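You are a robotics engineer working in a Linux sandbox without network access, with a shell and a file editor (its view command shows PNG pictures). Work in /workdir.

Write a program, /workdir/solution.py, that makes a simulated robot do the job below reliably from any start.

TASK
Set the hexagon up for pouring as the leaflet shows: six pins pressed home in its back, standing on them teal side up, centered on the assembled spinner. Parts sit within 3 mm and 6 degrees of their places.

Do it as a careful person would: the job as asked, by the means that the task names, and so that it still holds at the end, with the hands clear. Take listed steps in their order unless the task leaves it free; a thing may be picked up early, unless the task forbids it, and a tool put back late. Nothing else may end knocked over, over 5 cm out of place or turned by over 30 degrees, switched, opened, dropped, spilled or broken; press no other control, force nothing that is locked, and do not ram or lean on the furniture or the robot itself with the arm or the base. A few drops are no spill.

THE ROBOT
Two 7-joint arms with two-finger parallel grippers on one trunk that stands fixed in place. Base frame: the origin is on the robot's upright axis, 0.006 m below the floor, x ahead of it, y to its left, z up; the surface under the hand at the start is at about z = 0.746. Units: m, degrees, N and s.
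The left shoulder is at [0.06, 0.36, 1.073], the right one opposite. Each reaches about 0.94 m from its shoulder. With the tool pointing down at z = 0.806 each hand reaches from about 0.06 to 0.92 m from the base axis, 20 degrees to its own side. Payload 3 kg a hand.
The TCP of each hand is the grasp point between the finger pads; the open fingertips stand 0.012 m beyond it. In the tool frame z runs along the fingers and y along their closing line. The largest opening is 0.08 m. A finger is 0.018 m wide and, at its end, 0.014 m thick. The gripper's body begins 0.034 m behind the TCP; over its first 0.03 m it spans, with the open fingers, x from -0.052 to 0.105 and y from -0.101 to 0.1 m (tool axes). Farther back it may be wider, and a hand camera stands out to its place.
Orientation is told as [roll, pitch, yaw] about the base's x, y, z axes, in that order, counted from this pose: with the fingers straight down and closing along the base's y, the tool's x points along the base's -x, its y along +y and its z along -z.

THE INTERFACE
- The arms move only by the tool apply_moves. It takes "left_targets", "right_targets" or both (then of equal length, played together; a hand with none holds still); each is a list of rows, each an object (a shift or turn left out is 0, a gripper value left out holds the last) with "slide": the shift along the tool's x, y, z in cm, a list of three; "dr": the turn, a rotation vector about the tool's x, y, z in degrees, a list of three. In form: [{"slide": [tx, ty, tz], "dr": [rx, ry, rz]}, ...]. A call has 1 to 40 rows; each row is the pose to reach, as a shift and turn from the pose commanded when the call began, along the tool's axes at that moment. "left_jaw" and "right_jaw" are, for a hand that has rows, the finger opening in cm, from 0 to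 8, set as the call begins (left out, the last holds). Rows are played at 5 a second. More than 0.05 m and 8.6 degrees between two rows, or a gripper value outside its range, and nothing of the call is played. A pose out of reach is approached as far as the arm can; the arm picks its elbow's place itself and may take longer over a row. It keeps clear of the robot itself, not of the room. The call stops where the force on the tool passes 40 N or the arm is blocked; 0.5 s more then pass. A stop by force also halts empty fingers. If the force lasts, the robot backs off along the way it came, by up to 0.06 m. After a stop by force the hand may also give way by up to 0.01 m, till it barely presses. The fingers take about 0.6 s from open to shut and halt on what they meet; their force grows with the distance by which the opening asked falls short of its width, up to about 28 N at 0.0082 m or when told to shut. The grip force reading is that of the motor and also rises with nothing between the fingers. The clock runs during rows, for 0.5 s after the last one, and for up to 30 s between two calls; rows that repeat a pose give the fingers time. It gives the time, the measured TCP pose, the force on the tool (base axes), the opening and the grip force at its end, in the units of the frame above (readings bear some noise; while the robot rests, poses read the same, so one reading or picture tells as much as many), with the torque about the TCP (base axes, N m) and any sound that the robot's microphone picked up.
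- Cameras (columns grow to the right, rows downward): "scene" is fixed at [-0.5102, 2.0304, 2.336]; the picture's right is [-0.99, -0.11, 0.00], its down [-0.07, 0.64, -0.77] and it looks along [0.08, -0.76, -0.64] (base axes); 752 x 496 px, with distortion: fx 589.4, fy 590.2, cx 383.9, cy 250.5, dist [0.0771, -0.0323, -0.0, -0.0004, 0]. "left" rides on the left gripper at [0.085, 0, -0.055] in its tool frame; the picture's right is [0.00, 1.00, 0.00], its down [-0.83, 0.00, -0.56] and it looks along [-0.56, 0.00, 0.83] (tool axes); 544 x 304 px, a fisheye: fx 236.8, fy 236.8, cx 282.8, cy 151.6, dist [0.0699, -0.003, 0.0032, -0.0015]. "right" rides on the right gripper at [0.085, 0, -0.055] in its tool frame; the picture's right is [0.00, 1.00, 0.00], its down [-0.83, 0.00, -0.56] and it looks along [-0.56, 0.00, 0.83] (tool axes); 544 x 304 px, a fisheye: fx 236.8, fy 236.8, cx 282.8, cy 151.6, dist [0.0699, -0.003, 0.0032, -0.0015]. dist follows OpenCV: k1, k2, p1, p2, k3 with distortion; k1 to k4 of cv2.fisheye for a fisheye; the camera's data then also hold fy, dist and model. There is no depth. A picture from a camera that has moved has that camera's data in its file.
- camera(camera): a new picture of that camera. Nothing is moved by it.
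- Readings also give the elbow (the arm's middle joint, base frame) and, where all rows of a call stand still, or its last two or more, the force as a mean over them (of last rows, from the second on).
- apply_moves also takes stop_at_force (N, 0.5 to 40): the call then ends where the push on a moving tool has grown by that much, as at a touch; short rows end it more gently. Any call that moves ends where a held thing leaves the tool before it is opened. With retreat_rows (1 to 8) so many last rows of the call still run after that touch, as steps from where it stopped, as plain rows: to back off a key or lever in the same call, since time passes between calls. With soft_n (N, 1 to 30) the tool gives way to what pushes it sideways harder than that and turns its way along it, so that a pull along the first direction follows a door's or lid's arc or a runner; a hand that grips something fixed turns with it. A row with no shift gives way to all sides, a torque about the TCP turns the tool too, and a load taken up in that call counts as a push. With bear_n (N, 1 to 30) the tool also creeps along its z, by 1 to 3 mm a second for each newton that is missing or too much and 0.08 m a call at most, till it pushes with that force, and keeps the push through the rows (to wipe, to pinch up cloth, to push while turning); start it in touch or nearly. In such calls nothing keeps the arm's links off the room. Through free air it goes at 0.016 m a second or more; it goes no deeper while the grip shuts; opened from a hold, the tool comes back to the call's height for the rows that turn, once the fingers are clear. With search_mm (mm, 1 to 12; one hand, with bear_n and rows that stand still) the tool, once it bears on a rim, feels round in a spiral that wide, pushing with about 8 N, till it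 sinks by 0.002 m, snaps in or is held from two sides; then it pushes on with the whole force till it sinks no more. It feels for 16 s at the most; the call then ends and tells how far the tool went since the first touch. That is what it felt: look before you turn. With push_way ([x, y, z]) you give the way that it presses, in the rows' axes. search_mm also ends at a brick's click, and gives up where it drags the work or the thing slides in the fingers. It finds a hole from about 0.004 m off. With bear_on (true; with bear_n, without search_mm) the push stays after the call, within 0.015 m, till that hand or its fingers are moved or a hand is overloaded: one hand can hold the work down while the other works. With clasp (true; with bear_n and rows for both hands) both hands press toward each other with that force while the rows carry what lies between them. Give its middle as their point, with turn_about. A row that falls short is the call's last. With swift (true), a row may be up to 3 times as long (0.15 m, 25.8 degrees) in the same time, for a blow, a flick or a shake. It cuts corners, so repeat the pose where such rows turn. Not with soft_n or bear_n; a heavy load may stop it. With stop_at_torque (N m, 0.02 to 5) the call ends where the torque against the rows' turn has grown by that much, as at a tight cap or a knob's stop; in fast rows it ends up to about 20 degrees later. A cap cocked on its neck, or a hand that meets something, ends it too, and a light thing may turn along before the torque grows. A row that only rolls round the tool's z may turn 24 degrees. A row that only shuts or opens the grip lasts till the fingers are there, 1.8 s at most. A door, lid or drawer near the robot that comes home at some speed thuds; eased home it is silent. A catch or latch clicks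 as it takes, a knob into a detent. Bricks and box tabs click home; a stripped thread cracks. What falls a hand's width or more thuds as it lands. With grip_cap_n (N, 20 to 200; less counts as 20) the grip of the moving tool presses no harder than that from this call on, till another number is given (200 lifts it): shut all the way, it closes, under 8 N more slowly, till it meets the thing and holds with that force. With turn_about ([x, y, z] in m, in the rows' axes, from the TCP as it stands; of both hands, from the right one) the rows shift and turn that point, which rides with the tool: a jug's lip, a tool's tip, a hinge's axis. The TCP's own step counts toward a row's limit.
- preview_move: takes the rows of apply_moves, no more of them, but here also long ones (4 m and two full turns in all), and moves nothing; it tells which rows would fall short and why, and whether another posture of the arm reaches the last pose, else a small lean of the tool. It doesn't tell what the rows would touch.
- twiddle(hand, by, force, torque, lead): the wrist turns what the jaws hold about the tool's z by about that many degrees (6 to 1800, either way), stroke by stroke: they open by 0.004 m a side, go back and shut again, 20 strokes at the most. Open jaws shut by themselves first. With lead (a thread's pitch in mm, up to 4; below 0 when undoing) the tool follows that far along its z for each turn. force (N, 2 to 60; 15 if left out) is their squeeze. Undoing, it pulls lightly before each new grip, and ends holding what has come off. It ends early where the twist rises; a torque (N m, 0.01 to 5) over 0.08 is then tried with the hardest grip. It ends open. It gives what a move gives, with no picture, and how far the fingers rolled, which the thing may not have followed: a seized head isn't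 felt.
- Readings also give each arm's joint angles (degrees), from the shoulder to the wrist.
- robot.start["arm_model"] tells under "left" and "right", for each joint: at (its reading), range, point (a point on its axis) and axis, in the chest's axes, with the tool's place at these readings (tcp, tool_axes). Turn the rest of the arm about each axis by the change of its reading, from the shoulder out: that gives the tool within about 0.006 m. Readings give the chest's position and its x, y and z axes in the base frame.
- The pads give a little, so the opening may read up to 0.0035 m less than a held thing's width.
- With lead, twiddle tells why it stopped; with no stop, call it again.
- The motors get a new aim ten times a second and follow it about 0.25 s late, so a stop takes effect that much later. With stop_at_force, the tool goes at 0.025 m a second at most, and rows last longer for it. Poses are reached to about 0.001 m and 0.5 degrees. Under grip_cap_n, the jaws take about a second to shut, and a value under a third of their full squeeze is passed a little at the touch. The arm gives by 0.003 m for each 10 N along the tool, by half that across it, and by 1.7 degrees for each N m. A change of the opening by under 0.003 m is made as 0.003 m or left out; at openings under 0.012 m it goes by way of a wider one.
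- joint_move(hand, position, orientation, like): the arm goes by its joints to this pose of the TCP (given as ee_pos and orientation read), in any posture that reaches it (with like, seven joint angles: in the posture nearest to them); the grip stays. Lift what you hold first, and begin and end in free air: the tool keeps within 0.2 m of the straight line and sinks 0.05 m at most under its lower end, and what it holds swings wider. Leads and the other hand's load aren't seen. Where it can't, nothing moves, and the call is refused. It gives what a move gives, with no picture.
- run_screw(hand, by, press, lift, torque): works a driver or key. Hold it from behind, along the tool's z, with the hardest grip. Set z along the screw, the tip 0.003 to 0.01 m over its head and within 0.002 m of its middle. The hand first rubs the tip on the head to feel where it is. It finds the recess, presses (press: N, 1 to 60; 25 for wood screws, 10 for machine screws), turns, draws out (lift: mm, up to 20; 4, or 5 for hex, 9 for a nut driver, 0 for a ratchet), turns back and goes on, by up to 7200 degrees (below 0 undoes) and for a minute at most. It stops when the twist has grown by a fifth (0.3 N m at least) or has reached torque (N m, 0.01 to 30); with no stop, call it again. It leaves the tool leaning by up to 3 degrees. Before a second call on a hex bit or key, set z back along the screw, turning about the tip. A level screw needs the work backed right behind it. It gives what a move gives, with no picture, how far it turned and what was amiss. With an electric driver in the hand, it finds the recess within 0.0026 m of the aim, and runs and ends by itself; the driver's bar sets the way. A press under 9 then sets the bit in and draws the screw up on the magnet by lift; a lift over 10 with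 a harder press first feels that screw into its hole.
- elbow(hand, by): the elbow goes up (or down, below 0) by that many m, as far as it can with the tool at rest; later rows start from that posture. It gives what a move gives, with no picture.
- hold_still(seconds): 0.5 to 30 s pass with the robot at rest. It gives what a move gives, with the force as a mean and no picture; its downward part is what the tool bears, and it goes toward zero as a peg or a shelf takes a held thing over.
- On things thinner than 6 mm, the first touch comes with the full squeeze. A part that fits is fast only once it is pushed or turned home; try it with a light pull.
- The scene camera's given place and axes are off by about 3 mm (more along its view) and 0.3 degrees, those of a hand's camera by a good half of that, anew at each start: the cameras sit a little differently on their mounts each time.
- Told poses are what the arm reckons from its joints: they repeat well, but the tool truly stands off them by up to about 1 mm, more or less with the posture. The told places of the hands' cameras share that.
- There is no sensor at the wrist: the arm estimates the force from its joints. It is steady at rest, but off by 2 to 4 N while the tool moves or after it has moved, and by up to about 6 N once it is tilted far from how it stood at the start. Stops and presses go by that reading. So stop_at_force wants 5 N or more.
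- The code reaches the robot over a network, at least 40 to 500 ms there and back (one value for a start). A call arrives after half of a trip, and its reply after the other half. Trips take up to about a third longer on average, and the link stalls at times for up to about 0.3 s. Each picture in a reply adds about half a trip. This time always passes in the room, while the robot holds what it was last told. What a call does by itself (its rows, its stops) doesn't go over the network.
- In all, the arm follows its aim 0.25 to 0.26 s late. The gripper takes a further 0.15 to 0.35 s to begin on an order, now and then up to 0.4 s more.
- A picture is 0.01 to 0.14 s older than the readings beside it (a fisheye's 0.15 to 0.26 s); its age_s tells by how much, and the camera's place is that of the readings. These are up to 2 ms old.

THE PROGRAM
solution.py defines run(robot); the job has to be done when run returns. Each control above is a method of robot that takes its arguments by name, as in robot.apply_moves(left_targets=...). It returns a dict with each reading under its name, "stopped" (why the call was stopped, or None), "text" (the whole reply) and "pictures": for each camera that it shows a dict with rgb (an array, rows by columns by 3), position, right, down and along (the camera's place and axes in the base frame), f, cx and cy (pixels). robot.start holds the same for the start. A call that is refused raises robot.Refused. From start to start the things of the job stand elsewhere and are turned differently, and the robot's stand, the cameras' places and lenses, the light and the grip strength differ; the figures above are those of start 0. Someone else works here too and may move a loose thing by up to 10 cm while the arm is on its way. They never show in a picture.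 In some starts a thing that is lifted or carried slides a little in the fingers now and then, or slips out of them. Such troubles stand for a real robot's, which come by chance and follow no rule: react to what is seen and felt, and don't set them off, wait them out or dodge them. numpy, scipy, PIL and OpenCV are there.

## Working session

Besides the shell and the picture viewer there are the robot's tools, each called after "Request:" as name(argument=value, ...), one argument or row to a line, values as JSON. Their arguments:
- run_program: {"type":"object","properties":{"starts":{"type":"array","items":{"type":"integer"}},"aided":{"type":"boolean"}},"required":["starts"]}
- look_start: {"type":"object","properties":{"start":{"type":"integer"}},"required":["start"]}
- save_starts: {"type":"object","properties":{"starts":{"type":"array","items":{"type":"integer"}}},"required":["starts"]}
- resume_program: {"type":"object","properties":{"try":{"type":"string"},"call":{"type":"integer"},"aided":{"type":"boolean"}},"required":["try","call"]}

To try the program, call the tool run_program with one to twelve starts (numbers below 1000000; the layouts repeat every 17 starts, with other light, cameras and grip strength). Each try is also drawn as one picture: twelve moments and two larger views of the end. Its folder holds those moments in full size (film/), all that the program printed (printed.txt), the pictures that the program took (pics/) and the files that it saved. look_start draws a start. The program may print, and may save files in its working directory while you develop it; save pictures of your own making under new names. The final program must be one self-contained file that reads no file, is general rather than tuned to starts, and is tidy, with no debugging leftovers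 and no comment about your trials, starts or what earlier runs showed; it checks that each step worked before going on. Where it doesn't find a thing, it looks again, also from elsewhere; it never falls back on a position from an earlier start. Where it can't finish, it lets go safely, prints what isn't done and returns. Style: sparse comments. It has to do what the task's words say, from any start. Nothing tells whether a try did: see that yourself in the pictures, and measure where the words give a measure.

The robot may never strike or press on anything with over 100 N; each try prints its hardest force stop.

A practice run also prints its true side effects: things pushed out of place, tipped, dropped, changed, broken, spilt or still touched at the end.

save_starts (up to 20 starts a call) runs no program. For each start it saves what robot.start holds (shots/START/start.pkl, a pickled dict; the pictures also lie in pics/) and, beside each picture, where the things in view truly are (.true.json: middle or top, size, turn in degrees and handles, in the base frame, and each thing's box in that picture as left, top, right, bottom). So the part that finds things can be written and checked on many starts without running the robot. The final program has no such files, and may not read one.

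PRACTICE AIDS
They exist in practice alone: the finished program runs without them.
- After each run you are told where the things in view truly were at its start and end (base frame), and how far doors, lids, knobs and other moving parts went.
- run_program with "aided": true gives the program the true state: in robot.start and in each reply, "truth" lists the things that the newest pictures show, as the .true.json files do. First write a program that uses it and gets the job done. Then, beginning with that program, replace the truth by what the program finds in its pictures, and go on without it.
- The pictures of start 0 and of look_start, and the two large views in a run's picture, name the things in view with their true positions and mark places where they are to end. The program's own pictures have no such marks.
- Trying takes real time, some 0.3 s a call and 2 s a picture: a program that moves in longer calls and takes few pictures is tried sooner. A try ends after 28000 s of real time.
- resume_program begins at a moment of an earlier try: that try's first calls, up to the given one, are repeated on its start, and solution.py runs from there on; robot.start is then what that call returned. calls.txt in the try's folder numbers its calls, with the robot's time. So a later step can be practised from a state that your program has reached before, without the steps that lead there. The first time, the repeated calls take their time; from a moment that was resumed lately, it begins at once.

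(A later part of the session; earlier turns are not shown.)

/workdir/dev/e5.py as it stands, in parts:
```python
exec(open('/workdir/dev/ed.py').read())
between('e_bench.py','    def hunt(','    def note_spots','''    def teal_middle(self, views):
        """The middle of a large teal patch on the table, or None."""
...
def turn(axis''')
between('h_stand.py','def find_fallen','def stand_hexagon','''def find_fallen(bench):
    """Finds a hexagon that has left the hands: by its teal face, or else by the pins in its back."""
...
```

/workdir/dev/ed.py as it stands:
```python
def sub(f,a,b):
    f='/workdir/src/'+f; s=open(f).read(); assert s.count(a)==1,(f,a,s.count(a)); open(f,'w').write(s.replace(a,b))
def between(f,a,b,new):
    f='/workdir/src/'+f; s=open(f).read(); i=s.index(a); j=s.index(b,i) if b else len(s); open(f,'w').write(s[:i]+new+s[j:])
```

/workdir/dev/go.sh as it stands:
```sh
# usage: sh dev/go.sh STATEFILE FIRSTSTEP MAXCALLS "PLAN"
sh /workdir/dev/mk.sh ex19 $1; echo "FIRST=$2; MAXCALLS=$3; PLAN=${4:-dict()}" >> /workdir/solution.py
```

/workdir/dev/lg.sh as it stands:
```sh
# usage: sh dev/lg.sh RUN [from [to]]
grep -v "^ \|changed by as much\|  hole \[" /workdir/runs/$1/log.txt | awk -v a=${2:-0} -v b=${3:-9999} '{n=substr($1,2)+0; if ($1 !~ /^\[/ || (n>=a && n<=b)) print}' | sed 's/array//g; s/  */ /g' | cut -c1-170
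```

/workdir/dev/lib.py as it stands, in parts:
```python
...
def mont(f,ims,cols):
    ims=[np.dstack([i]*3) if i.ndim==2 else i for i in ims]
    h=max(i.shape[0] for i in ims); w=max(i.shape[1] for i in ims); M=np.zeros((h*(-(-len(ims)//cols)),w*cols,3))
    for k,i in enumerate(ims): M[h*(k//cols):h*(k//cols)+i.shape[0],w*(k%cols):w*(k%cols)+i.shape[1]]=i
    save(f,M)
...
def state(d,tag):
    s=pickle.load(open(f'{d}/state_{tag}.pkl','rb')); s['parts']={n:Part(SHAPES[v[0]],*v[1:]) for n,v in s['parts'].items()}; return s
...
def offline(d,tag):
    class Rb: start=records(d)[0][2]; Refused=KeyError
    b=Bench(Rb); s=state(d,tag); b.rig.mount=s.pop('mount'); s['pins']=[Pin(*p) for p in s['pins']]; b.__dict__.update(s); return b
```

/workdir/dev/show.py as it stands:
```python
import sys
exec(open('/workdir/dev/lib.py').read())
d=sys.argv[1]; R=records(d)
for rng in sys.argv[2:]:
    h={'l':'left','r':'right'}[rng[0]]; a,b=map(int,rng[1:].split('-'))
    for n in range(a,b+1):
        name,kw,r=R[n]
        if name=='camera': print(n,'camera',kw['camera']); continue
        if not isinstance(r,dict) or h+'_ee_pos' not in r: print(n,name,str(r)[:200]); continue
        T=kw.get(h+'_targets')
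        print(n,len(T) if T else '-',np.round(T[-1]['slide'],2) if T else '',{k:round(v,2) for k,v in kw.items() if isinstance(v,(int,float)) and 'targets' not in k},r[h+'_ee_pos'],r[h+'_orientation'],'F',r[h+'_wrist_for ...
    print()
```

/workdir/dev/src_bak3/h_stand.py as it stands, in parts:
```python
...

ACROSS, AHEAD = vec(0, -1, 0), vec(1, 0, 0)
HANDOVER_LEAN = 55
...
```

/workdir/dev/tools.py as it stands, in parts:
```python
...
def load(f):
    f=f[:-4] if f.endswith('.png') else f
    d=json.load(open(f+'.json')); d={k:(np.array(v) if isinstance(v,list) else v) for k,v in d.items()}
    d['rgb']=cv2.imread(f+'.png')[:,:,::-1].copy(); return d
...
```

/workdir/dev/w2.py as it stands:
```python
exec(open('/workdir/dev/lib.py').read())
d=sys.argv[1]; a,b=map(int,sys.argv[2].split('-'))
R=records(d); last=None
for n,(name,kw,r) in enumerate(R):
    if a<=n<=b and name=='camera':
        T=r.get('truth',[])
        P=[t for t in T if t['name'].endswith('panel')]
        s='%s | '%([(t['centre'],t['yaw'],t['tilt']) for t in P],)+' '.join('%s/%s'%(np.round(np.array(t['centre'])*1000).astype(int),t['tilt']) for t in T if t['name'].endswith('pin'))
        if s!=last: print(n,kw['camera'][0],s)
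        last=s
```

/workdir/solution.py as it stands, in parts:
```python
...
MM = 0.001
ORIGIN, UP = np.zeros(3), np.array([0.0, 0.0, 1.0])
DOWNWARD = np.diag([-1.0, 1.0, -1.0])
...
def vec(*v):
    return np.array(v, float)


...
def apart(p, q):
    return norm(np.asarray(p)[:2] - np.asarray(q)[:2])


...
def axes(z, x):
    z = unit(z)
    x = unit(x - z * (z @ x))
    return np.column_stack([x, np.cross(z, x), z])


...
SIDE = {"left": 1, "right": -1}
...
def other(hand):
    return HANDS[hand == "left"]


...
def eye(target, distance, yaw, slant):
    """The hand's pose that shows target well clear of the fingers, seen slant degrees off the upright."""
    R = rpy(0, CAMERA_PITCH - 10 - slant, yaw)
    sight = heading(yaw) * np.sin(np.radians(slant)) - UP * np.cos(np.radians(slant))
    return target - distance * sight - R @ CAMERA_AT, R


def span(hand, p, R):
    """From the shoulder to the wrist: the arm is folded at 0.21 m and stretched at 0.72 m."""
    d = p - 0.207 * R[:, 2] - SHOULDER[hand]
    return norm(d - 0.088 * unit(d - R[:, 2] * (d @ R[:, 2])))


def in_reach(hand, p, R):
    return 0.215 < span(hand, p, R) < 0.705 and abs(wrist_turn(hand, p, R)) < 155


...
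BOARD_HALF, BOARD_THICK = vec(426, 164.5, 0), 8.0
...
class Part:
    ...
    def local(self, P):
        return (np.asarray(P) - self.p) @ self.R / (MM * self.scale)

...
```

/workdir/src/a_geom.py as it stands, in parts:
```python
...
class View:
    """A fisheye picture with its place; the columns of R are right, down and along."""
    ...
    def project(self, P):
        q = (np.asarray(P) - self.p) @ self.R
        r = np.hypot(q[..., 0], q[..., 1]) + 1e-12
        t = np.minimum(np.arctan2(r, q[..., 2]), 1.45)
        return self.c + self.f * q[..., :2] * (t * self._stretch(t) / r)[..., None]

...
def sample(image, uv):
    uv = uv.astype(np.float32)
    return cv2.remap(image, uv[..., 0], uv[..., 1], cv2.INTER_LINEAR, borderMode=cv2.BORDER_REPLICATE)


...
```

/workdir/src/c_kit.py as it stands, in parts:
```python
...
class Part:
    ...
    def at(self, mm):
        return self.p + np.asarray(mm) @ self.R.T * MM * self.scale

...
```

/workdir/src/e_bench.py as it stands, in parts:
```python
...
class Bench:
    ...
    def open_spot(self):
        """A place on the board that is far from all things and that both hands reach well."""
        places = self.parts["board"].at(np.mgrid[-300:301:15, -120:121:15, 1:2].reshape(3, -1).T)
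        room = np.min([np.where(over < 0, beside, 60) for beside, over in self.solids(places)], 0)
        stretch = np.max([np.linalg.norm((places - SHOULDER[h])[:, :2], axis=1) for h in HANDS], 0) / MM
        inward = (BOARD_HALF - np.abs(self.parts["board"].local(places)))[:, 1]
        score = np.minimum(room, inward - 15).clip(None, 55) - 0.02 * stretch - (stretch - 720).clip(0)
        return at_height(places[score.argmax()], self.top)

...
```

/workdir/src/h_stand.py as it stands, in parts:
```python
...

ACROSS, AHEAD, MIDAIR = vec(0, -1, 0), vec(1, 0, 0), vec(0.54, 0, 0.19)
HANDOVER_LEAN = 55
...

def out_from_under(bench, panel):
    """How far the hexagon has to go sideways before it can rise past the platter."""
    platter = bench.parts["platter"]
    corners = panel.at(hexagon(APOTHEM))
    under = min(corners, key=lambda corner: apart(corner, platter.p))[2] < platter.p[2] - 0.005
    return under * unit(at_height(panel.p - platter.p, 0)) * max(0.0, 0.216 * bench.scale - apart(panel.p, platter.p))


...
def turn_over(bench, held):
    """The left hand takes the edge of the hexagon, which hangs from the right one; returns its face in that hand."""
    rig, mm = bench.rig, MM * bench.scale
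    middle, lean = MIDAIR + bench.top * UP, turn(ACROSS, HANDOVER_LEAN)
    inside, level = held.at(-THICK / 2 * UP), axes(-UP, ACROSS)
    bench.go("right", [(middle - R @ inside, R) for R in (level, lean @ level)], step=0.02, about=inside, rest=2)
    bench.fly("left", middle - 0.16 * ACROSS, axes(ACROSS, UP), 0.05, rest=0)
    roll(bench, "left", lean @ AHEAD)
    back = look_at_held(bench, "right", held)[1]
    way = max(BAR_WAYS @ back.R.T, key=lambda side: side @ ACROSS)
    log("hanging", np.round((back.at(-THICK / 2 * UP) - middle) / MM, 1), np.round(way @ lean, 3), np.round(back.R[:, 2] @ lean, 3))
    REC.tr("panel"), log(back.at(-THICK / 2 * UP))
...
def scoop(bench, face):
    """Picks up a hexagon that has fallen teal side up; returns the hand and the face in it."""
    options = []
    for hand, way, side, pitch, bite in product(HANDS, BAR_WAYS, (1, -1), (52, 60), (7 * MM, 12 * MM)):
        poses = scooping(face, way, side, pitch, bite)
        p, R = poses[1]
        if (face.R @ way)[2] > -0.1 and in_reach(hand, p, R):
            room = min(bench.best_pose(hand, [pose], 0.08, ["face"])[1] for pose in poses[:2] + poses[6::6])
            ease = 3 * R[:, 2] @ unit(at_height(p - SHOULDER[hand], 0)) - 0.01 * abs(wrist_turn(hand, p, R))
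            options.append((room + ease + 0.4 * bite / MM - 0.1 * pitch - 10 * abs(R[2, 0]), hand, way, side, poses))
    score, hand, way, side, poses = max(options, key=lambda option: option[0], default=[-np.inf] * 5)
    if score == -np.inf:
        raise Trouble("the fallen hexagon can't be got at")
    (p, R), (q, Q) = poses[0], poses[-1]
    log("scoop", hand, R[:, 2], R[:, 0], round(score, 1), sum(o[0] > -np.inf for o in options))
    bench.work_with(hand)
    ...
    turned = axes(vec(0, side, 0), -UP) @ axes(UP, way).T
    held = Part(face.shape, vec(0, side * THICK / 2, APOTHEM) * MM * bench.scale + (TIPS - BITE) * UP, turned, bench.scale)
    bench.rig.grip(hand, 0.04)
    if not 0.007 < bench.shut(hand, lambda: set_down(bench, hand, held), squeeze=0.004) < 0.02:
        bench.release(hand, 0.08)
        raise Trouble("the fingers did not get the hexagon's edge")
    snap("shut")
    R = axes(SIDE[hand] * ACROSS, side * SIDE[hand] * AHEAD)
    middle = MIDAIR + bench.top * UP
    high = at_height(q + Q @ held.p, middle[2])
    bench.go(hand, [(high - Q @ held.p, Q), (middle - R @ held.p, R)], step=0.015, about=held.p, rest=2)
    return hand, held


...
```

```bash
cd /workdir && sh dev/lg.sh $(ls runs | tail -1) 25 175
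```

```text
[29 938s] INJECTED SLIP left [0.5421, 0.0823, 0.9435] [-92.4, 82.4, -2.7]
[29 946s] stopped: the held thing left the tool
[29 946s] TROUBLE the left hand was stopped: the held thing left the tool
[32 954s] CHECKPOINT trouble32
[38 961s] teal [130, 193, 0, 0]
[38 961s] fallen face [ 0.4099 -0.0164 0.8031]
[38 961s] TRUTH panel [0.407, -0.019, 0.805] -128.0 155 [0.742, 0.868]
[38 961s] TRUTH platter [0.563, 0.017, 0.808] -97.0 0 [0.802, 0.814]
[43 974s] refind face [ 1.5 -2.9 5.2] 7.9 0.4
[43 974s] teal [287, 288]
[43 974s] hunt face 0.0 0.98 [ 0.4039 -0.0187 0.8103] 24.9
[47 984s] refind face [-0.1 0.1 -0.1] 25.0 0.98
[47 984s] centred? [-160.8 -35.9 0. ] -27.1 25.0 0.98 rim 0.98 [0.5646 0.0173 0.8053]
[47 984s] TRUTH panel [0.407, -0.019, 0.805] -128.0 155 [0.742, 0.868]
[47 984s] TRUTH platter [0.563, 0.017, 0.808] -97.0 0 [0.802, 0.814]
[47 984s] scoop left [-0.5607 -0.2619 -0.7855] [-0.3041 0.9475 -0.0988] 2.4 36
[54 994s] SNAP under [([0.407, -0.019, 0.805], -128.0, 155), ([0.563, 0.017, 0.808], -97.0, 0)] 84/154 85/156 84/153 83/156
[57 1000s] SNAP raised [([0.341, 0.003, 0.08], -117.0, 53), ([0.562, 0.017, 0.808], -96.0, 0)] 84/53 83/54 84/54 83/54
[59 1005s] gripped left 0.0037
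[61 1009s] TROUBLE the fingers did not get the hexagon's edge
[65 1019s] CHECKPOINT trouble65
[71 1025s] teal [0, 0, 0, 0]
[71 1025s] TROUBLE the hexagon is not to be seen
[75 1035s] CHECKPOINT trouble75
[81 1041s] teal [0, 0, 0, 0]
[81 1041s] TROUBLE the hexagon is not to be seen
[85 1051s] CHECKPOINT trouble85
[91 1058s] teal [0, 0, 0, 0]
[91 1058s] TROUBLE the hexagon is not to be seen
[95 1068s] CHECKPOINT trouble95
[101 1075s] teal [0, 0, 0, 0]
[101 1075s] TROUBLE the hexagon is not to be seen
[105 1084s] CHECKPOINT trouble105
[111 1091s] teal [0, 0, 0, 0]
[111 1091s] TROUBLE the hexagon is not to be seen
[116 1102s] CHECKPOINT trouble116
[122 1109s] teal [0, 0, 0, 0]
[122 1109s] TROUBLE the hexagon is not to be seen
[127 1121s] CHECKPOINT trouble127
[131 1124s] Traceback (most recent call last):
RuntimeError: call limit
```

```bash
cd /workdir && cat > dev/x11.py <<'E'
exec(open('/workdir/dev/lib.py').read())
ims=[]
for d in sorted(glob.glob('runs/031_*')):
    if not os.path.exists(d+'/state_survey.pkl'): continue
    s=state(d,'survey'); f=open(d+'/rec.pkl','rb'); V=[]
    for n in range(9):
        name,kw,r=pickle.load(f)
        if name=='camera':
            p=r['pictures'][kw['camera']]; p['rgb']=cv2.imdecode(p['rgb'],1); V.append(View(p,s['mount'][kw['camera']]))
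    g=np.stack(np.meshgrid(np.arange(-800,800,4.),np.arange(-300,400,4.),[-8.]),-1)[:,:,0]; P=s['parts']['board'].at(g)
    im=np.where((g[...,0]<100)[...,None],sample(V[0].rgb,V[0].project(P)),sample(V[1].rgb,V[1].project(P)))
    im[25,::3]=(255,0,0); im[::3,340]=(255,0,0); im[::3,60]=(255,0,0); ims.append(im)
mont('m.png',ims[:9],3)
E
python3 dev/x11.py; python3 dev/w2.py runs/031_start59 238-275 | cut -c1-200 | head -30; python3 dev/show.py runs/031_start59 l243-250 | cut -c1-200
```

```text
240 l [([0.596, -0.408, 0.747], -157.0, 0)] | [429 -19 746]/92 [ 673 -376  760]/0 [ 439 -329  746]/92 [ 530 -358  759]/1 [ 607 -326  760]/0 [608   6 746]/92
253 r [([0.596, -0.408, 0.747], -157.0, 0)] | [429 -19 746]/92 [ 673 -376  760]/0 [ 439 -329  746]/92 [ 530 -358  759]/1 [ 607 -326  760]/0 [664 -53 746]/92
243 4 [5.93 3.83 2.6 ] {'left_jaw': 1.2} [0.595, 0.0132, 0.7871] [-0.1, -0.2, -30.1] F [-1.5, -1.5, -0.9] op 0.0123 0.0  
244 4 [0. 0. 2.] {} [0.595, 0.0127, 0.7677] [-0.1, -0.1, -30.1] F [-2.1, -2.0, -1.6] op 0.0123 0.1  
245 2 [0.01 0.04 0.04] {} [0.5958, 0.0135, 0.7677] [-0.1, -0.1, -30.1] F [-2.3, -2.0, -0.9] op 0.0123 0.0  
246 6 [0.  0.  1.6] {'stop_at_force': 8} [0.5955, 0.0132, 0.7514] [-0.1, -0.1, -30.1] F [-1.5, -1.9, -0.9] op 0.0123 0.6  
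247 5 [0. 0. 0.] {'left_jaw': 0.0} [0.5955, 0.0132, 0.7514] [-0.1, -0.1, -30.1] F [-1.6, -2.0, -1.1] op 0.0 22.6  
248 4 [ 0.  0. -3.] {} [0.5951, 0.0135, 0.7813] [-0.1, -0.1, -30.1] F [-1.6, 0.4, -0.4] op 0.0 22.9  
249 18 [-1.01  1.62 -3.81] {} [0.6126, 0.0223, 0.8195] [-0.2, -44.9, -89.8] F [-1.4, -3.4, -3.5] op 0.0 22.2  
250 -  {'right_jaw': 6.0} [0.6126, 0.0223, 0.8196] [-0.2, -44.8, -89.8] F [-1.4, -4.3, -2.2] op 0.0 22.1  
```

View /workdir/m.png

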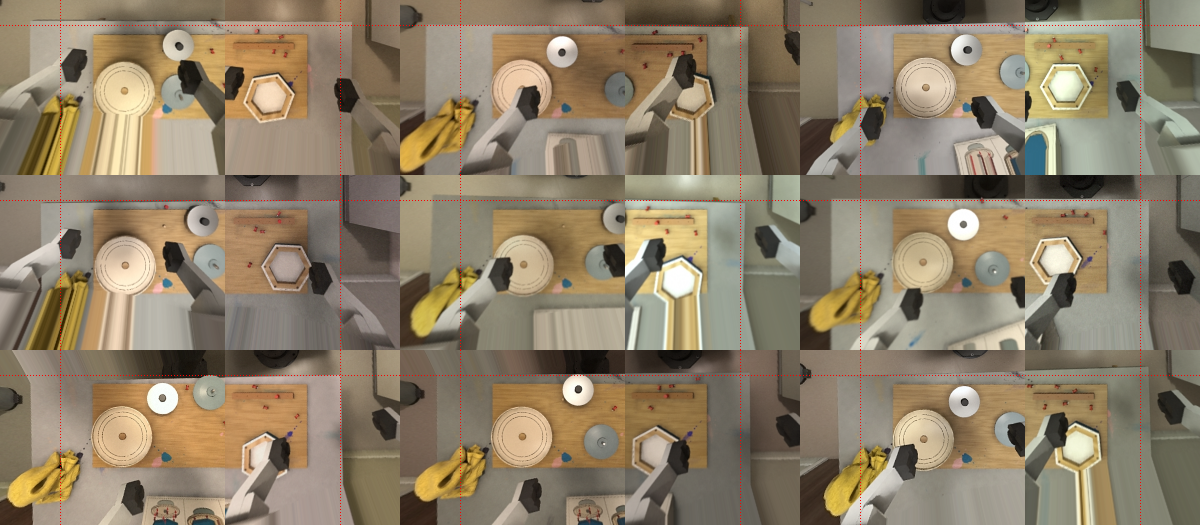

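```bash
cd /workdir && cat > dev/e6.py <<'E'
exec(open('/workdir/dev/ed.py').read())
sub('h_stand.py','ACROSS, AHEAD, MIDAIR = vec(0, -1, 0), vec(1, 0, 0), vec(0.54, 0, 0.19)','ACROSS, AHEAD = vec(0, -1, 0), vec(1, 0, 0)')
sub('h_stand.py','middle, lean = MIDAIR + bench.top * UP,','middle, lean = midair(bench, "left"),')
sub('h_stand.py','middle = MIDAIR + bench.top * UP','middle = midair(bench, hand)')
sub('h_stand.py','''def out_from_under''','''def midair(bench, hand):
    """Where a hand can hold the hexagon out to the other one, with open table under it."""
    def worth(c):
        holding, looking = (c - 0.083 * way, axes(way, UP)), eye(c + 0.025 * AHEAD, 0.21, 0, 0)
        stretch = max(span(hand, *holding), span(other(hand), *looking), span(other(hand), c + 0.083 * way, DOWNWARD))
        return min(apart(c, platter.p), 0.26) + MM * board.local(c)[1] - 10 * max(stretch, 0.66) + 10 * min(c @ way, 0)

    board, platter, way = bench.parts["board"], bench.parts["platter"], SIDE[hand] * ACROSS
    places = board.at(np.mgrid[-300:361:15, -60:61:15, 0:1].reshape(3, -1).T) + 0.19 * UP
    return max(places, key=worth)


def out_from_under''')
sub('h_stand.py','''        if (face.R @ way)[2] > -0.1 and in_reach(hand, p, R):
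''','''        beyond = bench.parts["board"].local(face.at(-140 * way))
        if (face.R @ way)[2] > -0.1 and beyond[1] > -BOARD_HALF[1] and in_reach(hand, p, R):
''')
sub('e_bench.py','''        inward = (BOARD_HALF - np.abs(self.parts["board"].local(places)))[:, 1]
        score = np.minimum(room, inward - 15).clip(None, 55) - 0.02 * stretch - (stretch - 720).clip(0)
''','''        v = self.parts["board"].local(places)[:, 1]
        score = np.minimum(room, BOARD_HALF[1] - 15 - np.abs(v)).clip(None, 55) + 0.06 * v.clip(None, 20)
        score -= 0.02 * stretch + (stretch - 720).clip(0)
''')
E
python3 dev/e6.py; cat > dev/x12.py <<'E'
exec(open('/workdir/dev/lib.py').read())
def records(d):
    return [pickle.load(open(d+'/rec.pkl','rb'))]
for d in sorted(glob.glob('runs/02[68]_*')+glob.glob('runs/031_*')):
    if os.path.exists(d+'/state_mount_platter.pkl'):
        b=offline(d,'mount_platter'); c=midair(b,'left'); b0=offline(d,'survey'); s=b0.open_spot()
        print(d,b.call,b.parts['platter'].p[:2],c[:2],b.parts['board'].local(c)[:2].round(),round(apart(c,b.parts['platter'].p),2),midair(b,'right')[:2],s[:2],b.parts['board'].local(s)[:2].round())
E
python3 dev/x12.py;  sh dev/go.sh runs/028_start34/state_mount_platter.pkl 4 130 "dict(left=[7])"; echo "SNAP=True" >> solution.py
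```

```text
runs/026_start35 423 [0.533 0.109] [ 0.582 -0.193] [345. -45.] 0.31 [0.602 0.378] [0.632 0.003] [150.  30.]
runs/026_start36 338 [0.686 0.051] [ 0.591 -0.306] [270.  60.] 0.37 [0.61  0.231] [ 0.638 -0.071] [30. 45.]
runs/028_start34 409 [0.564 0.016] [ 0.55  -0.253] [270.  60.] 0.27 [0.589 0.315] [0.553 0.138] [-120.   15.]
runs/028_start40 398 [ 0.674 -0.019] [ 0.624 -0.274] [330. -60.] 0.26 [0.598 0.373] [0.609 0.095] [-30.   0.]
runs/028_start41 513 [0.619 0.036] [ 0.582 -0.229] [255. -15.] 0.27 [0.6   0.344] [ 0.603 -0.104] [135.  15.]
runs/031_start43 489 [0.736 0.124] [ 0.596 -0.298] [360. -45.] 0.44 [0.647 0.33 ] [0.659 0.027] [ 15. -15.]
runs/031_start45 449 [ 0.543 -0.067] [ 0.598 -0.326] [315.  15.] 0.26 [0.583 0.295] [0.575 0.066] [-75.  30.]
runs/031_start46 433 [ 0.672 -0.058] [ 0.596 -0.347] [315.   0.] 0.3 [0.615 0.259] [0.637 0.069] [-90. -15.]
runs/031_start48 403 [0.686 0.139] [ 0.628 -0.225] [360. -60.] 0.37 [0.602 0.381] [ 0.665 -0.028] [165.   0.]
runs/031_start50 470 [0.371 0.121] [ 0.546 -0.088] [285. -15.] 0.27 [0.457 0.489] [0.532 0.016] [180.  -0.]
runs/031_start55 477 [0.652 0.106] [ 0.643 -0.205] [345. -60.] 0.31 [0.601 0.389] [ 0.667 -0.019] [165.  -0.]
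runs/031_start56 373 [0.583 0.101] [ 0.577 -0.177] [315. -15.] 0.28 [0.532 0.443] [ 0.652 -0.009] [165.  90.]
runs/031_start59 506 [ 0.527 -0.119] [ 0.59  -0.373] [255.  60.] 0.26 [0.585 0.192] [0.627 0.001] [-120.   30.]
```

Request:
resume_program(
  try="028_start34",
  call=409,
  aided=true,
)

```text
start 34: the program ran to its end; ended at 1201 s after 133 calls; force stops 0; side effects: none; picture: runs/037_start34/film.png
truly, at the start (base frame, m): spinner foot middle [0.563, 0.016, 0.774], turned -97.0 degrees; small turntable disc middle [0.417, 0.054, 0.775], turned 82.0 degrees; round drip platter middle [0.599, 0.313, 0.775], turned -97.0 degrees; small hexagon panel middle [0.549, -0.219, 0.762], turned -150.0 degrees; jumbo pin middle [0.337, -0.096, 0.753], turned 180.0 degrees; jumbo pin middle [0.328, -0.141, 0.753], turned -95.0 degrees; jumbo pin middle [0.376, -0.2, 0.769], turned 83.0 degrees; jumbo pin middle [0.341, -0.234, 0.761], turned 128.0 degrees; jumbo pin middle [0.383, -0.323, 0.761], turned -145.0 degrees; jumbo pin middle [0.414, -0.373, 0.761], turned -145.0 degrees; spinner kit board middle [0.524, 0.021, 0.761], turned -97.0 degrees
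truly, at the end (base frame, m): spinner foot middle [0.563, 0.016, 0.774], turned -97.0 degrees; small turntable disc middle [0.563, 0.016, 0.798], turned 82.0 degrees; round drip platter middle [0.564, 0.016, 0.808], turned -98.0 degrees; small hexagon panel middle [0.547, -0.242, 0.839], turned -81.0 degrees; jumbo pin middle [0.542, -0.285, 0.767], turned 100.0 degrees; jumbo pin middle [0.527, -0.203, 0.911], turned 101.0 degrees; jumbo pin middle [0.521, -0.162, 0.839], turned 100.0 degrees; jumbo pin middle [0.548, -0.326, 0.839], turned 98.0 degrees; jumbo pin middle [0.528, -0.203, 0.767], turned 102.0 degrees; jumbo pin middle [0.541, -0.285, 0.911], turned 100.0 degrees; spinner kit board middle [0.525, 0.021, 0.761], turned -97.0 degrees
While standing the hexagon on the platter's middle: the left hand was stopped: the held thing left the tool
While standing the hexagon on the platter's middle: the hexagon can't be found
```

```bash
cd /workdir && sh dev/lg.sh $(ls runs | tail -1) 25 175 | grep -v "TRUTH\|teal"
```

```text
[29 939s] INJECTED SLIP left [0.5501, -0.1709, 0.9428] [-89.0, 82.8, 1.6]
[29 946s] stopped: the held thing left the tool
[29 946s] TROUBLE the left hand was stopped: the held thing left the tool
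[32 955s] CHECKPOINT trouble32
[38 962s] fallen hexagon [ 0.535 -0.2341 0.7932]
[43 974s] refind hexagon [ 0.5 -0.3 -1.6] 1.6 0.39
[43 974s] hunt hexagon 0.38 0.43 [ 0.5511 -0.0015 0.8195] 0.0
[50 988s] hunt hexagon 0.27 0.46 [ 0.5395 -0.241 0.7928] 34.5
[55 1006s] refind hexagon [ 0.6 -0.9 1.1] 34.6 0.4
[55 1006s] hunt hexagon 0.44 0.45 [ 0.5689 -0.0047 0.8218] 7.9
[62 1021s] hunt hexagon 0.31 0.48 [ 0.2005 -0.3149 0.7374] 14.0
[69 1044s] refind hexagon [ 0.3 -0.3 1.9] 13.7 0.38
[69 1044s] hunt hexagon 0.34 0.53 [ 0.5955 -0.2363 0.7849] 8.1
[76 1061s] hunt hexagon 0.35 0.85 [ 0.3299 -0.188 0.8233] 68.7
[84 1085s] refind hexagon [ 0.8 0.7 -1.4] 68.1 0.37
[84 1085s] hunt hexagon 0.31 0.69 [ 0.6746 -0.2773 0.8017] 34.5
[91 1102s] hunt hexagon 0.27 0.56 [ 0.3425 -0.1783 0.8238] 38.6
[91 1102s] TROUBLE the hexagon can't be found
[95 1117s] CHECKPOINT trouble95
[101 1123s] fallen hexagon [ 0.5274 -0.2316 0.7932]
[106 1135s] refind hexagon [-0.6 0.3 -3.1] 2.2 0.39
[106 1135s] hunt hexagon 0.35 0.45 [ 0.3426 -0.2777 0.7932] 0.0
[113 1149s] hunt hexagon 0.38 0.48 [ 0.2746 -0.1767 0.8258] 26.1
[118 1168s] refind hexagon [ 1. -0.6 -1.5] 24.5 0.39
[118 1168s] hunt hexagon 0.52 0.49 [ 0.5491 -0.0237 0.8096] 19.6
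[125 1183s] hunt hexagon 0.28 0.54 [ 0.261 -0.1753 0.819 ] 39.0
[131 1201s] Traceback (most recent call last):
RuntimeError: call limit
```

```bash
cd /workdir && ls && wc -l src/*.py && cat dev/build.sh dev/go.sh dev/lg.sh && cat src/a_geom.py src/b_rig.py
```

```text
__pycache__
dev
m.png
m2.png
pics
runs
shots
solution.py
src
start0
truth.py
  224 src/a_geom.py
  183 src/b_rig.py
  187 src/c_kit.py
  162 src/d_pins.py
  370 src/e_bench.py
  430 src/f_pins.py
  152 src/g_spinner.py
  276 src/h_stand.py
   30 src/i_run.py
 2014 total
cd /workdir; cat src/*.py dev/rec.py dev/$1.py > solution.py; python3 -m pyflakes solution.py 2>/dev/null; python3 -m py_compile solution.py
# usage: sh dev/go.sh STATEFILE FIRSTSTEP MAXCALLS "PLAN"
sh /workdir/dev/mk.sh ex19 $1; echo "FIRST=$2; MAXCALLS=$3; PLAN=${4:-dict()}" >> /workdir/solution.py
# usage: sh dev/lg.sh RUN [from [to]]
grep -v "^ \|changed by as much\|  hole \[" /workdir/runs/$1/log.txt | awk -v a=${2:-0} -v b=${3:-9999} '{n=substr($1,2)+0; if ($1 !~ /^\[/ || (n>=a && n<=b)) print}' | sed 's/array//g; s/  */ /g' | cut -c1-170
"""Pins into the hexagon's back, spinner put together, hexagon turned over and centred on it."""
from contextlib import suppress
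from itertools import product

import cv2
import numpy as np
from scipy.optimize import least_squares
from scipy.spatial.transform import Rotation

MM = 0.001
ORIGIN, UP = np.zeros(3), np.array([0.0, 0.0, 1.0])
DOWNWARD = np.diag([-1.0, 1.0, -1.0])
HANDS = ("left", "right")


class Trouble(Exception):
    """A step did not work."""


# ---------------------------------------------------------------- geometry

def vec(*v):
    return np.array(v, float)


def norm(v):
    return float(np.linalg.norm(v))


def unit(v):
    v = np.asarray(v, float)
    return v / (np.linalg.norm(v, axis=-1, keepdims=True) + 1e-12)


def heading(deg):
    a = np.radians(deg)
    return np.stack([np.cos(a), np.sin(a), 0 * a], -1)


def bearing(v):
    return float(np.degrees(np.arctan2(v[1], v[0])))


def wrap(deg, period=360.0):
    return (deg + period / 2) % period - period / 2


def at_height(p, z):
    return vec(p[0], p[1], z)


def apart(p, q):
    return norm(np.asarray(p)[:2] - np.asarray(q)[:2])


def middle_of_most(points, width=0.2):
    near = np.linalg.norm(points[:, None] - points, axis=2) < width
    return points[near[near.sum(1).argmax()]].mean(0)


def turn(axis, deg):
    return Rotation.from_rotvec(unit(axis) * np.radians(deg)).as_matrix()


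def rpy(roll, pitch, yaw):
    return Rotation.from_euler("xyz", [roll, pitch, yaw], degrees=True).as_matrix() @ DOWNWARD


def down(yaw):
    return rpy(0, 0, yaw)


def axes(z, x):
    z = unit(z)
    x = unit(x - z * (z @ x))
    return np.column_stack([x, np.cross(z, x), z])


def angle_between(A, B):
    return float(np.degrees(Rotation.from_matrix(A.T @ B).magnitude()))


def levelling(n):
    """The smallest turn that stands n upright."""
    return turn(np.cross(n, UP), np.degrees(np.arccos(np.clip(n[2], -1, 1))))


def tilt_of(n):
    return float(np.degrees(np.arccos(np.clip(abs(unit(n)[2]), 0, 1))))


# ---------------------------------------------------------------- cameras

class View:
    """A fisheye picture with its place; the columns of R are right, down and along."""

    def __init__(self, picture, mount):
        self.rgb = picture["rgb"].astype(np.float32)
        self.grey = self.rgb.mean(2)
        soft = cv2.GaussianBlur(self.rgb, (0, 0), 0.6) + 6
        self.red = np.log(soft[..., 0] / soft[..., 1])
        self.rosy = cv2.erode(self.red - 0.6 * np.log(soft[..., 1] / soft[..., 2]), np.ones((3, 3), np.uint8))
        self.teal = soft[..., 0] < 0.6 * soft[..., 2]
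        self.f = vec(picture["f"], picture["fy"])
        self.c = vec(picture["cx"], picture["cy"])
        self.k = np.asarray(picture["dist"], float)
        told = np.column_stack([picture[k] for k in ("right", "down", "along")])
        self.told = vec(*picture["position"]), Rotation.from_matrix(told).as_matrix()
        self.blind = np.zeros(self.rgb.shape[:2], bool)
        self.remount(mount)

    def remount(self, mount):
        p, R = self.told
        self.p, self.R = p + R @ mount[:3], R @ Rotation.from_rotvec(mount[3:]).as_matrix()

    def _stretch(self, t):
        t2 = t * t
        return 1 + t2 * (self.k[0] + t2 * (self.k[1] + t2 * (self.k[2] + t2 * self.k[3])))

    def project(self, P):
        q = (np.asarray(P) - self.p) @ self.R
        r = np.hypot(q[..., 0], q[..., 1]) + 1e-12
        t = np.minimum(np.arctan2(r, q[..., 2]), 1.45)
        return self.c + self.f * q[..., :2] * (t * self._stretch(t) / r)[..., None]

    def rays(self, uv):
        q = (np.asarray(uv, float) - self.c) / self.f
        r = np.linalg.norm(q, axis=-1) + 1e-12
        t = r.copy()
        for _ in range(8):
            t = r / self._stretch(t)
        return np.concatenate([q * (np.sin(t) / r)[..., None], np.cos(t)[..., None]], -1) @ self.R.T

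    def on_plane(self, uv, z):
        d = self.rays(uv)
        return self.p + d * ((z - self.p[2]) / np.minimum(d[..., 2], -1e-3))[..., None]

    def sees(self, uv, margin=2):
        h, w = self.blind.shape
        u, v = uv[..., 0], uv[..., 1]
        inside = (u > margin) & (u < w - 1 - margin) & (v > margin) & (v < h - 1 - margin)
        inside &= np.linalg.norm((uv - self.c) / self.f, axis=-1) < 1.12
        return inside & ~self.blind[np.clip(v, 0, h - 1).astype(int), np.clip(u, 0, w - 1).astype(int)]


def sample(image, uv):
    uv = uv.astype(np.float32)
    return cv2.remap(image, uv[..., 0], uv[..., 1], cv2.INTER_LINEAR, borderMode=cv2.BORDER_REPLICATE)


def segment(a, b, n):
    """Points on an edge, and points a little farther along it."""
    a, b = np.asarray(a, float), np.asarray(b, float)
    P = a + np.outer((np.arange(n) + 0.5) / n, b - a)
    return P, P + (b - a) * 1e-3


def joined(parts):
    return np.concatenate([p for p, _ in parts]), np.concatenate([q for _, q in parts])


def any_edge(view, line):
    profile = sample(view.rgb, line)
    return np.linalg.norm(profile[:, 6:-2] + profile[:, 5:-3] - profile[:, 3:-5] - profile[:, 2:-6], axis=2)


def brighter_outside(view, line):
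    profile = sample(view.grey, line)
    return profile[:, 6:-2] + profile[:, 5:-3] - profile[:, 3:-5] - profile[:, 2:-6]


def dark_line(view, line):
    profile = cv2.blur(sample(view.grey, line), (3, 1))
    return 2 * (np.minimum(profile[:, 8:], profile[:, :-8]) - profile[:, 4:-4])


def find_edges(view, uv, ahead, reach, response):
    """The nearest strong edges across a drawn outline: their places, normals and strengths."""
    t = unit(ahead - uv)
    n = np.stack([t[:, 1], -t[:, 0]], 1)
    s = np.arange(-reach - 3, reach + 3.01, 0.5)
    line = uv[:, None] + s[None, :, None] * n[:, None]
    g = sum(response(view, line + k * t[:, None]) for k in (-1, 0, 1)) / 3
    s = s[4:-4]
    i = np.argmax((g * np.exp(-0.5 * (s / (1.2 * reach)) ** 2))[:, 2:-2], 1) + 2
    rows = np.arange(len(i))
    i = np.clip(i + (g[rows, i + 1] > g[rows, i]) - (g[rows, i - 1] > g[rows, i]), 1, len(s) - 2)
    a, b, c = g[rows, i - 1], g[rows, i], g[rows, i + 1]
    offset = s[i] + 0.5 * np.clip(0.5 * (a - c) / np.minimum(a - 2 * b + c, -1e-6), -1, 1)
    seen = view.sees(uv + reach * n) & view.sees(uv - reach * n)
    return uv + offset[:, None] * n, n, np.where(seen, b, np.nan)


def fit_edges(views, model, x0, sigma, reaches, response=any_edge):
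    """Fits model(x, view), edges in space, to the pictures; sigma is the doubt in x0.

    Returns x and the share of the visible edges that were met.
    """
    x0, sigma = np.asarray(x0, float), np.asarray(sigma, float)
    y = np.zeros(len(x0))
    share = 0.0
    for reach in reaches:
        found = [find_edges(v, *[v.project(P) for P in model(x0 + y * sigma, v)], reach, response) for v in views]
        strength = np.concatenate([s for _, _, s in found])
        good = np.nan_to_num(strength) > 6
        if good.sum() < 8:
            return x0, 0.0

        def misses(y):
            parts = []
            for v, (e, n, _) in zip(views, found):
                P = model(x0 + y * sigma, v)[0]
                parts.append(((v.project(P) - e) * n).sum(1))
            return np.concatenate(parts)[good]

        r = misses(y)
        J = np.column_stack([(misses(y + 1e-3 * d) - r) / 1e-3 for d in np.eye(len(y))])
        dy = np.zeros(len(y))
        for scale in (0.6, 0.4, 0.25, 0.15, 0.15):
            w = 1 / (1 + ((r + J @ dy) / max(scale * reach, 0.4)) ** 2)
            dy = -np.linalg.solve(J.T @ (J * w[:, None]) + np.eye(len(y)), J.T @ (w * r) + y)
        y = y + dy
        share = float((np.abs(misses(y)) < 0.9).sum() / max((~np.isnan(strength)).sum(), 0.15 * len(strength) / len(views)))
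    return x0 + y * sigma, share


# ---------------------------------------------------------------- the robot

SHOULDER = {"left": vec(0.06, 0.36, 1.073), "right": vec(0.06, -0.36, 1.073)}
SIDE = {"left": 1, "right": -1}
CAMERA_AT = vec(0.085, 0, -0.055)
CAMERA_PITCH = 34.25
EASY_POSTURE = [-20, -26, -9, 148, -5, 58, -27]


def other(hand):
    return HANDS[hand == "left"]


def nearer_hand(p):
    return HANDS[int(p[1] < -0.08)]


def swing_and_yaw(R):
    """Splits an orientation into a lean (a rotation vector) and a turn about the upright."""
    axis = np.cross(-UP, R[:, 2])
    swing = unit(axis) * np.arctan2(norm(axis), -R[2, 2])
    return swing, bearing(-(Rotation.from_rotvec(-swing).as_matrix() @ R)[:, 0])


def wrist_turn(hand, p, R):
    """How far the last joint is from the middle of its range."""
    wrist = p - 0.2 * R[:, 2]
    return wrap(swing_and_yaw(R)[1] - bearing(wrist - SHOULDER[hand]) + 45 * SIDE[hand])


def wrist_turns(hand, poses):
    return np.abs([wrist_turn(hand, *pose) for pose in poses])


def eye(target, distance, yaw, slant):
    """The hand's pose that shows target well clear of the fingers, seen slant degrees off the upright."""
    R = rpy(0, CAMERA_PITCH - 10 - slant, yaw)
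    sight = heading(yaw) * np.sin(np.radians(slant)) - UP * np.cos(np.radians(slant))
    return target - distance * sight - R @ CAMERA_AT, R


def span(hand, p, R):
    """From the shoulder to the wrist: the arm is folded at 0.21 m and stretched at 0.72 m."""
    d = p - 0.207 * R[:, 2] - SHOULDER[hand]
    return norm(d - 0.088 * unit(d - R[:, 2] * (d @ R[:, 2])))


def in_reach(hand, p, R):
    return 0.215 < span(hand, p, R) < 0.705 and abs(wrist_turn(hand, p, R)) < 155


def eased(hand, p, R, least=0.27, most=0.68):
    """The nearest place at that height where the arm is neither folded nor stretched."""
    s = span(hand, p, R)
    return p + (np.clip(s, least, most) - s) * unit(at_height(p - SHOULDER[hand], 0))


def hand_pieces(opening):
    """The fingers and the gripper's body as convex pieces, in the tool's frame."""
    def slab(z, x, y0, y1, side):
        return [(sx * x * MM, side * (opening / 2 + y * MM), z * MM) for sx in (-1, 1) for y in (y0, y1)]

    pieces = []
    for side in (-1, 1):
        pieces.append(slab(12, 9, 0, 12, side) + slab(-3, 9, 0, 15, side))
        pieces.append(slab(-3, 9.5, 2, 15, side) + slab(-34, 11, 9, 27, side))
    return [np.array(p) for p in pieces]


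def cover(view, pieces, pose, mask, margin=0):
    p, R = pose
    for piece in pieces:
        between = (piece[:, None] + piece[None]).reshape(-1, 3) / 2
        hull = cv2.convexHull(np.round(view.project(p + between @ R.T)).astype(np.int32))
        cv2.fillConvexPoly(mask, hull, 1)
        if margin:
            cv2.polylines(mask, [hull], True, 1, 2 * margin + 1)


def mask_fingers(view):
    mask = np.zeros(view.blind.shape, np.uint8)
    body = [np.array([(x, y + dy, z) for x in (-0.024, 0.024) for dy in (0, 0.02) for z in (-0.034, -0.045)])
            for y in np.arange(-0.1, 0.09, 0.02)]
    cover(view, hand_pieces(view.opening) + body, view.tool, mask, 2)
    view.blind = mask > 0


class Rig:
    """Moves the arms to poses in the base frame and takes pictures."""

    def __init__(self, robot):
        self.robot = robot
        self.reply = robot.start
        self.aim = {h: self.pose(h) for h in HANDS}
        self.mount = {h: np.zeros(6) for h in HANDS}
        self.snaps = 0

    def pose(self, hand):
        return vec(*self.reply[hand + "_ee_pos"]), rpy(*self.reply[hand + "_orientation"])

    def opening(self, hand):
        return float(self.reply[hand + "_opening"])

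    def force(self, hand):
        return vec(*self.reply[hand + "_wrist_force"])

    def heard(self, sound):
        return sum(line.count(sound) for line in self.reply["text"].splitlines() if line.startswith("heard"))

    def rows(self, hand, poses):
        p0, R0 = self.aim[hand]
        rows, last = [], np.zeros(3)
        for p, R in poses:
            short = Rotation.from_matrix(R0.T @ R).as_rotvec(degrees=True)
            last = min((short, short - 360 * unit(short)), key=lambda dr: norm(dr - last))
            rows.append({"slide": (100 * (p - p0) @ R0).tolist(), "dr": last.tolist()})
        return rows

    def play(self, paths, jaws=None, **options):
        """Plays paths of poses; returns why it was stopped, or None."""
        count = max(len(path) for path in paths.values())
        paths = {h: path + path[-1:] * (count - len(path)) for h, path in paths.items()}
        for first in range(0, count, 40):
            part = {h: path[first:first + 40] for h, path in paths.items()}
            call = {h + "_targets": self.rows(h, path) for h, path in part.items()}
            call.update({h + "_jaw": 100 * float(j) for h, j in (jaws or {}).items() if j is not None})
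            self.reply = self.robot.apply_moves(**call, **options)
            self.snaps += self.heard("snap") - self.heard("pop")
            stopped = self.reply["stopped"] or ("out of reach" if "out of reach" in self.reply["text"] else None)
            self.aim.update({h: self.pose(h) if "bear_n" in options else path[-1] for h, path in part.items()})
            if stopped:
                self.aim = {h: self.pose(h) for h in HANDS}
                return stopped
        return None

    def line(self, hand, p=None, R=None, step=0.04, start=None, about=ORIGIN):
        """Poses that take the tool's point about along a straight line; the wrist turns the way that it can."""
        p0, R0 = start or self.aim[hand]
        p, R = p0 if p is None else np.asarray(p, float), R0 if R is None else R
        (s0, y0), (s1, y1) = swing_and_yaw(R0), swing_and_yaw(R)
        spin = wrap(y1 - y0)
        if abs(spin) > 20:
            spin += 360 * round((wrist_turn(hand, p, R) - wrist_turn(hand, p0, R0) - spin) / 360)
        a, b = p0 + R0 @ about, p + R @ about
        count = max(norm(b - a) / step, (abs(spin) + np.degrees(norm(s1 - s0))) / min(7, 300 * step))
        count = int(np.ceil(count + 1e-6))
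        weights = np.r_[0.4, np.ones(count - 1), 0.6] if count > 1 else np.ones(1)
        ts = np.cumsum(weights) / weights.sum()
        turns = [Rotation.from_rotvec(s0 + t * (s1 - s0)).as_matrix() @ down(y0 + t * spin) for t in ts]
        return [(eased(hand, a + t * (b - a) - Q @ about, Q, 0.215, np.inf), Q) for t, Q in zip(ts, turns)]

    def route(self, hand, poses, step=0.04, about=ORIGIN):
        path = [self.aim[hand]]
        for p, R in poses:
            path += self.line(hand, p, R, step, path[-1], about)
        return path[1:]

    def move(self, hand, p=None, R=None, step=0.04, jaw=None, rest=1, **options):
        path = self.line(hand, p, R, step)
        return self.play({hand: path + path[-1:] * rest}, {hand: jaw}, **options)

    def unwind(self, hand, p):
        """Takes an arm to p, pointing down, with its shoulder in the middle of its range."""
        try:
            self.reply = self.robot.joint_move(hand=hand, position=p.tolist(), orientation=[0, 0, 0], like=EASY_POSTURE)
        except self.robot.Refused:
            return
        self.aim[hand] = self.pose(hand)

    def wound_up(self, hand):
        return np.abs(vec(*self.reply[hand + "_joint angles"]) - EASY_POSTURE).max() > 15

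    def grip(self, hand, opening, rows=5):
        self.play({hand: [self.aim[hand]] * rows}, {hand: opening})
        return self.opening(hand)

    def look(self, hand):
        view = View(self.robot.camera(camera=hand)["pictures"][hand], self.mount[hand])
        view.hand, view.tool, view.opening = hand, self.pose(hand), self.opening(hand)
        mask_fingers(view)
        return view
```

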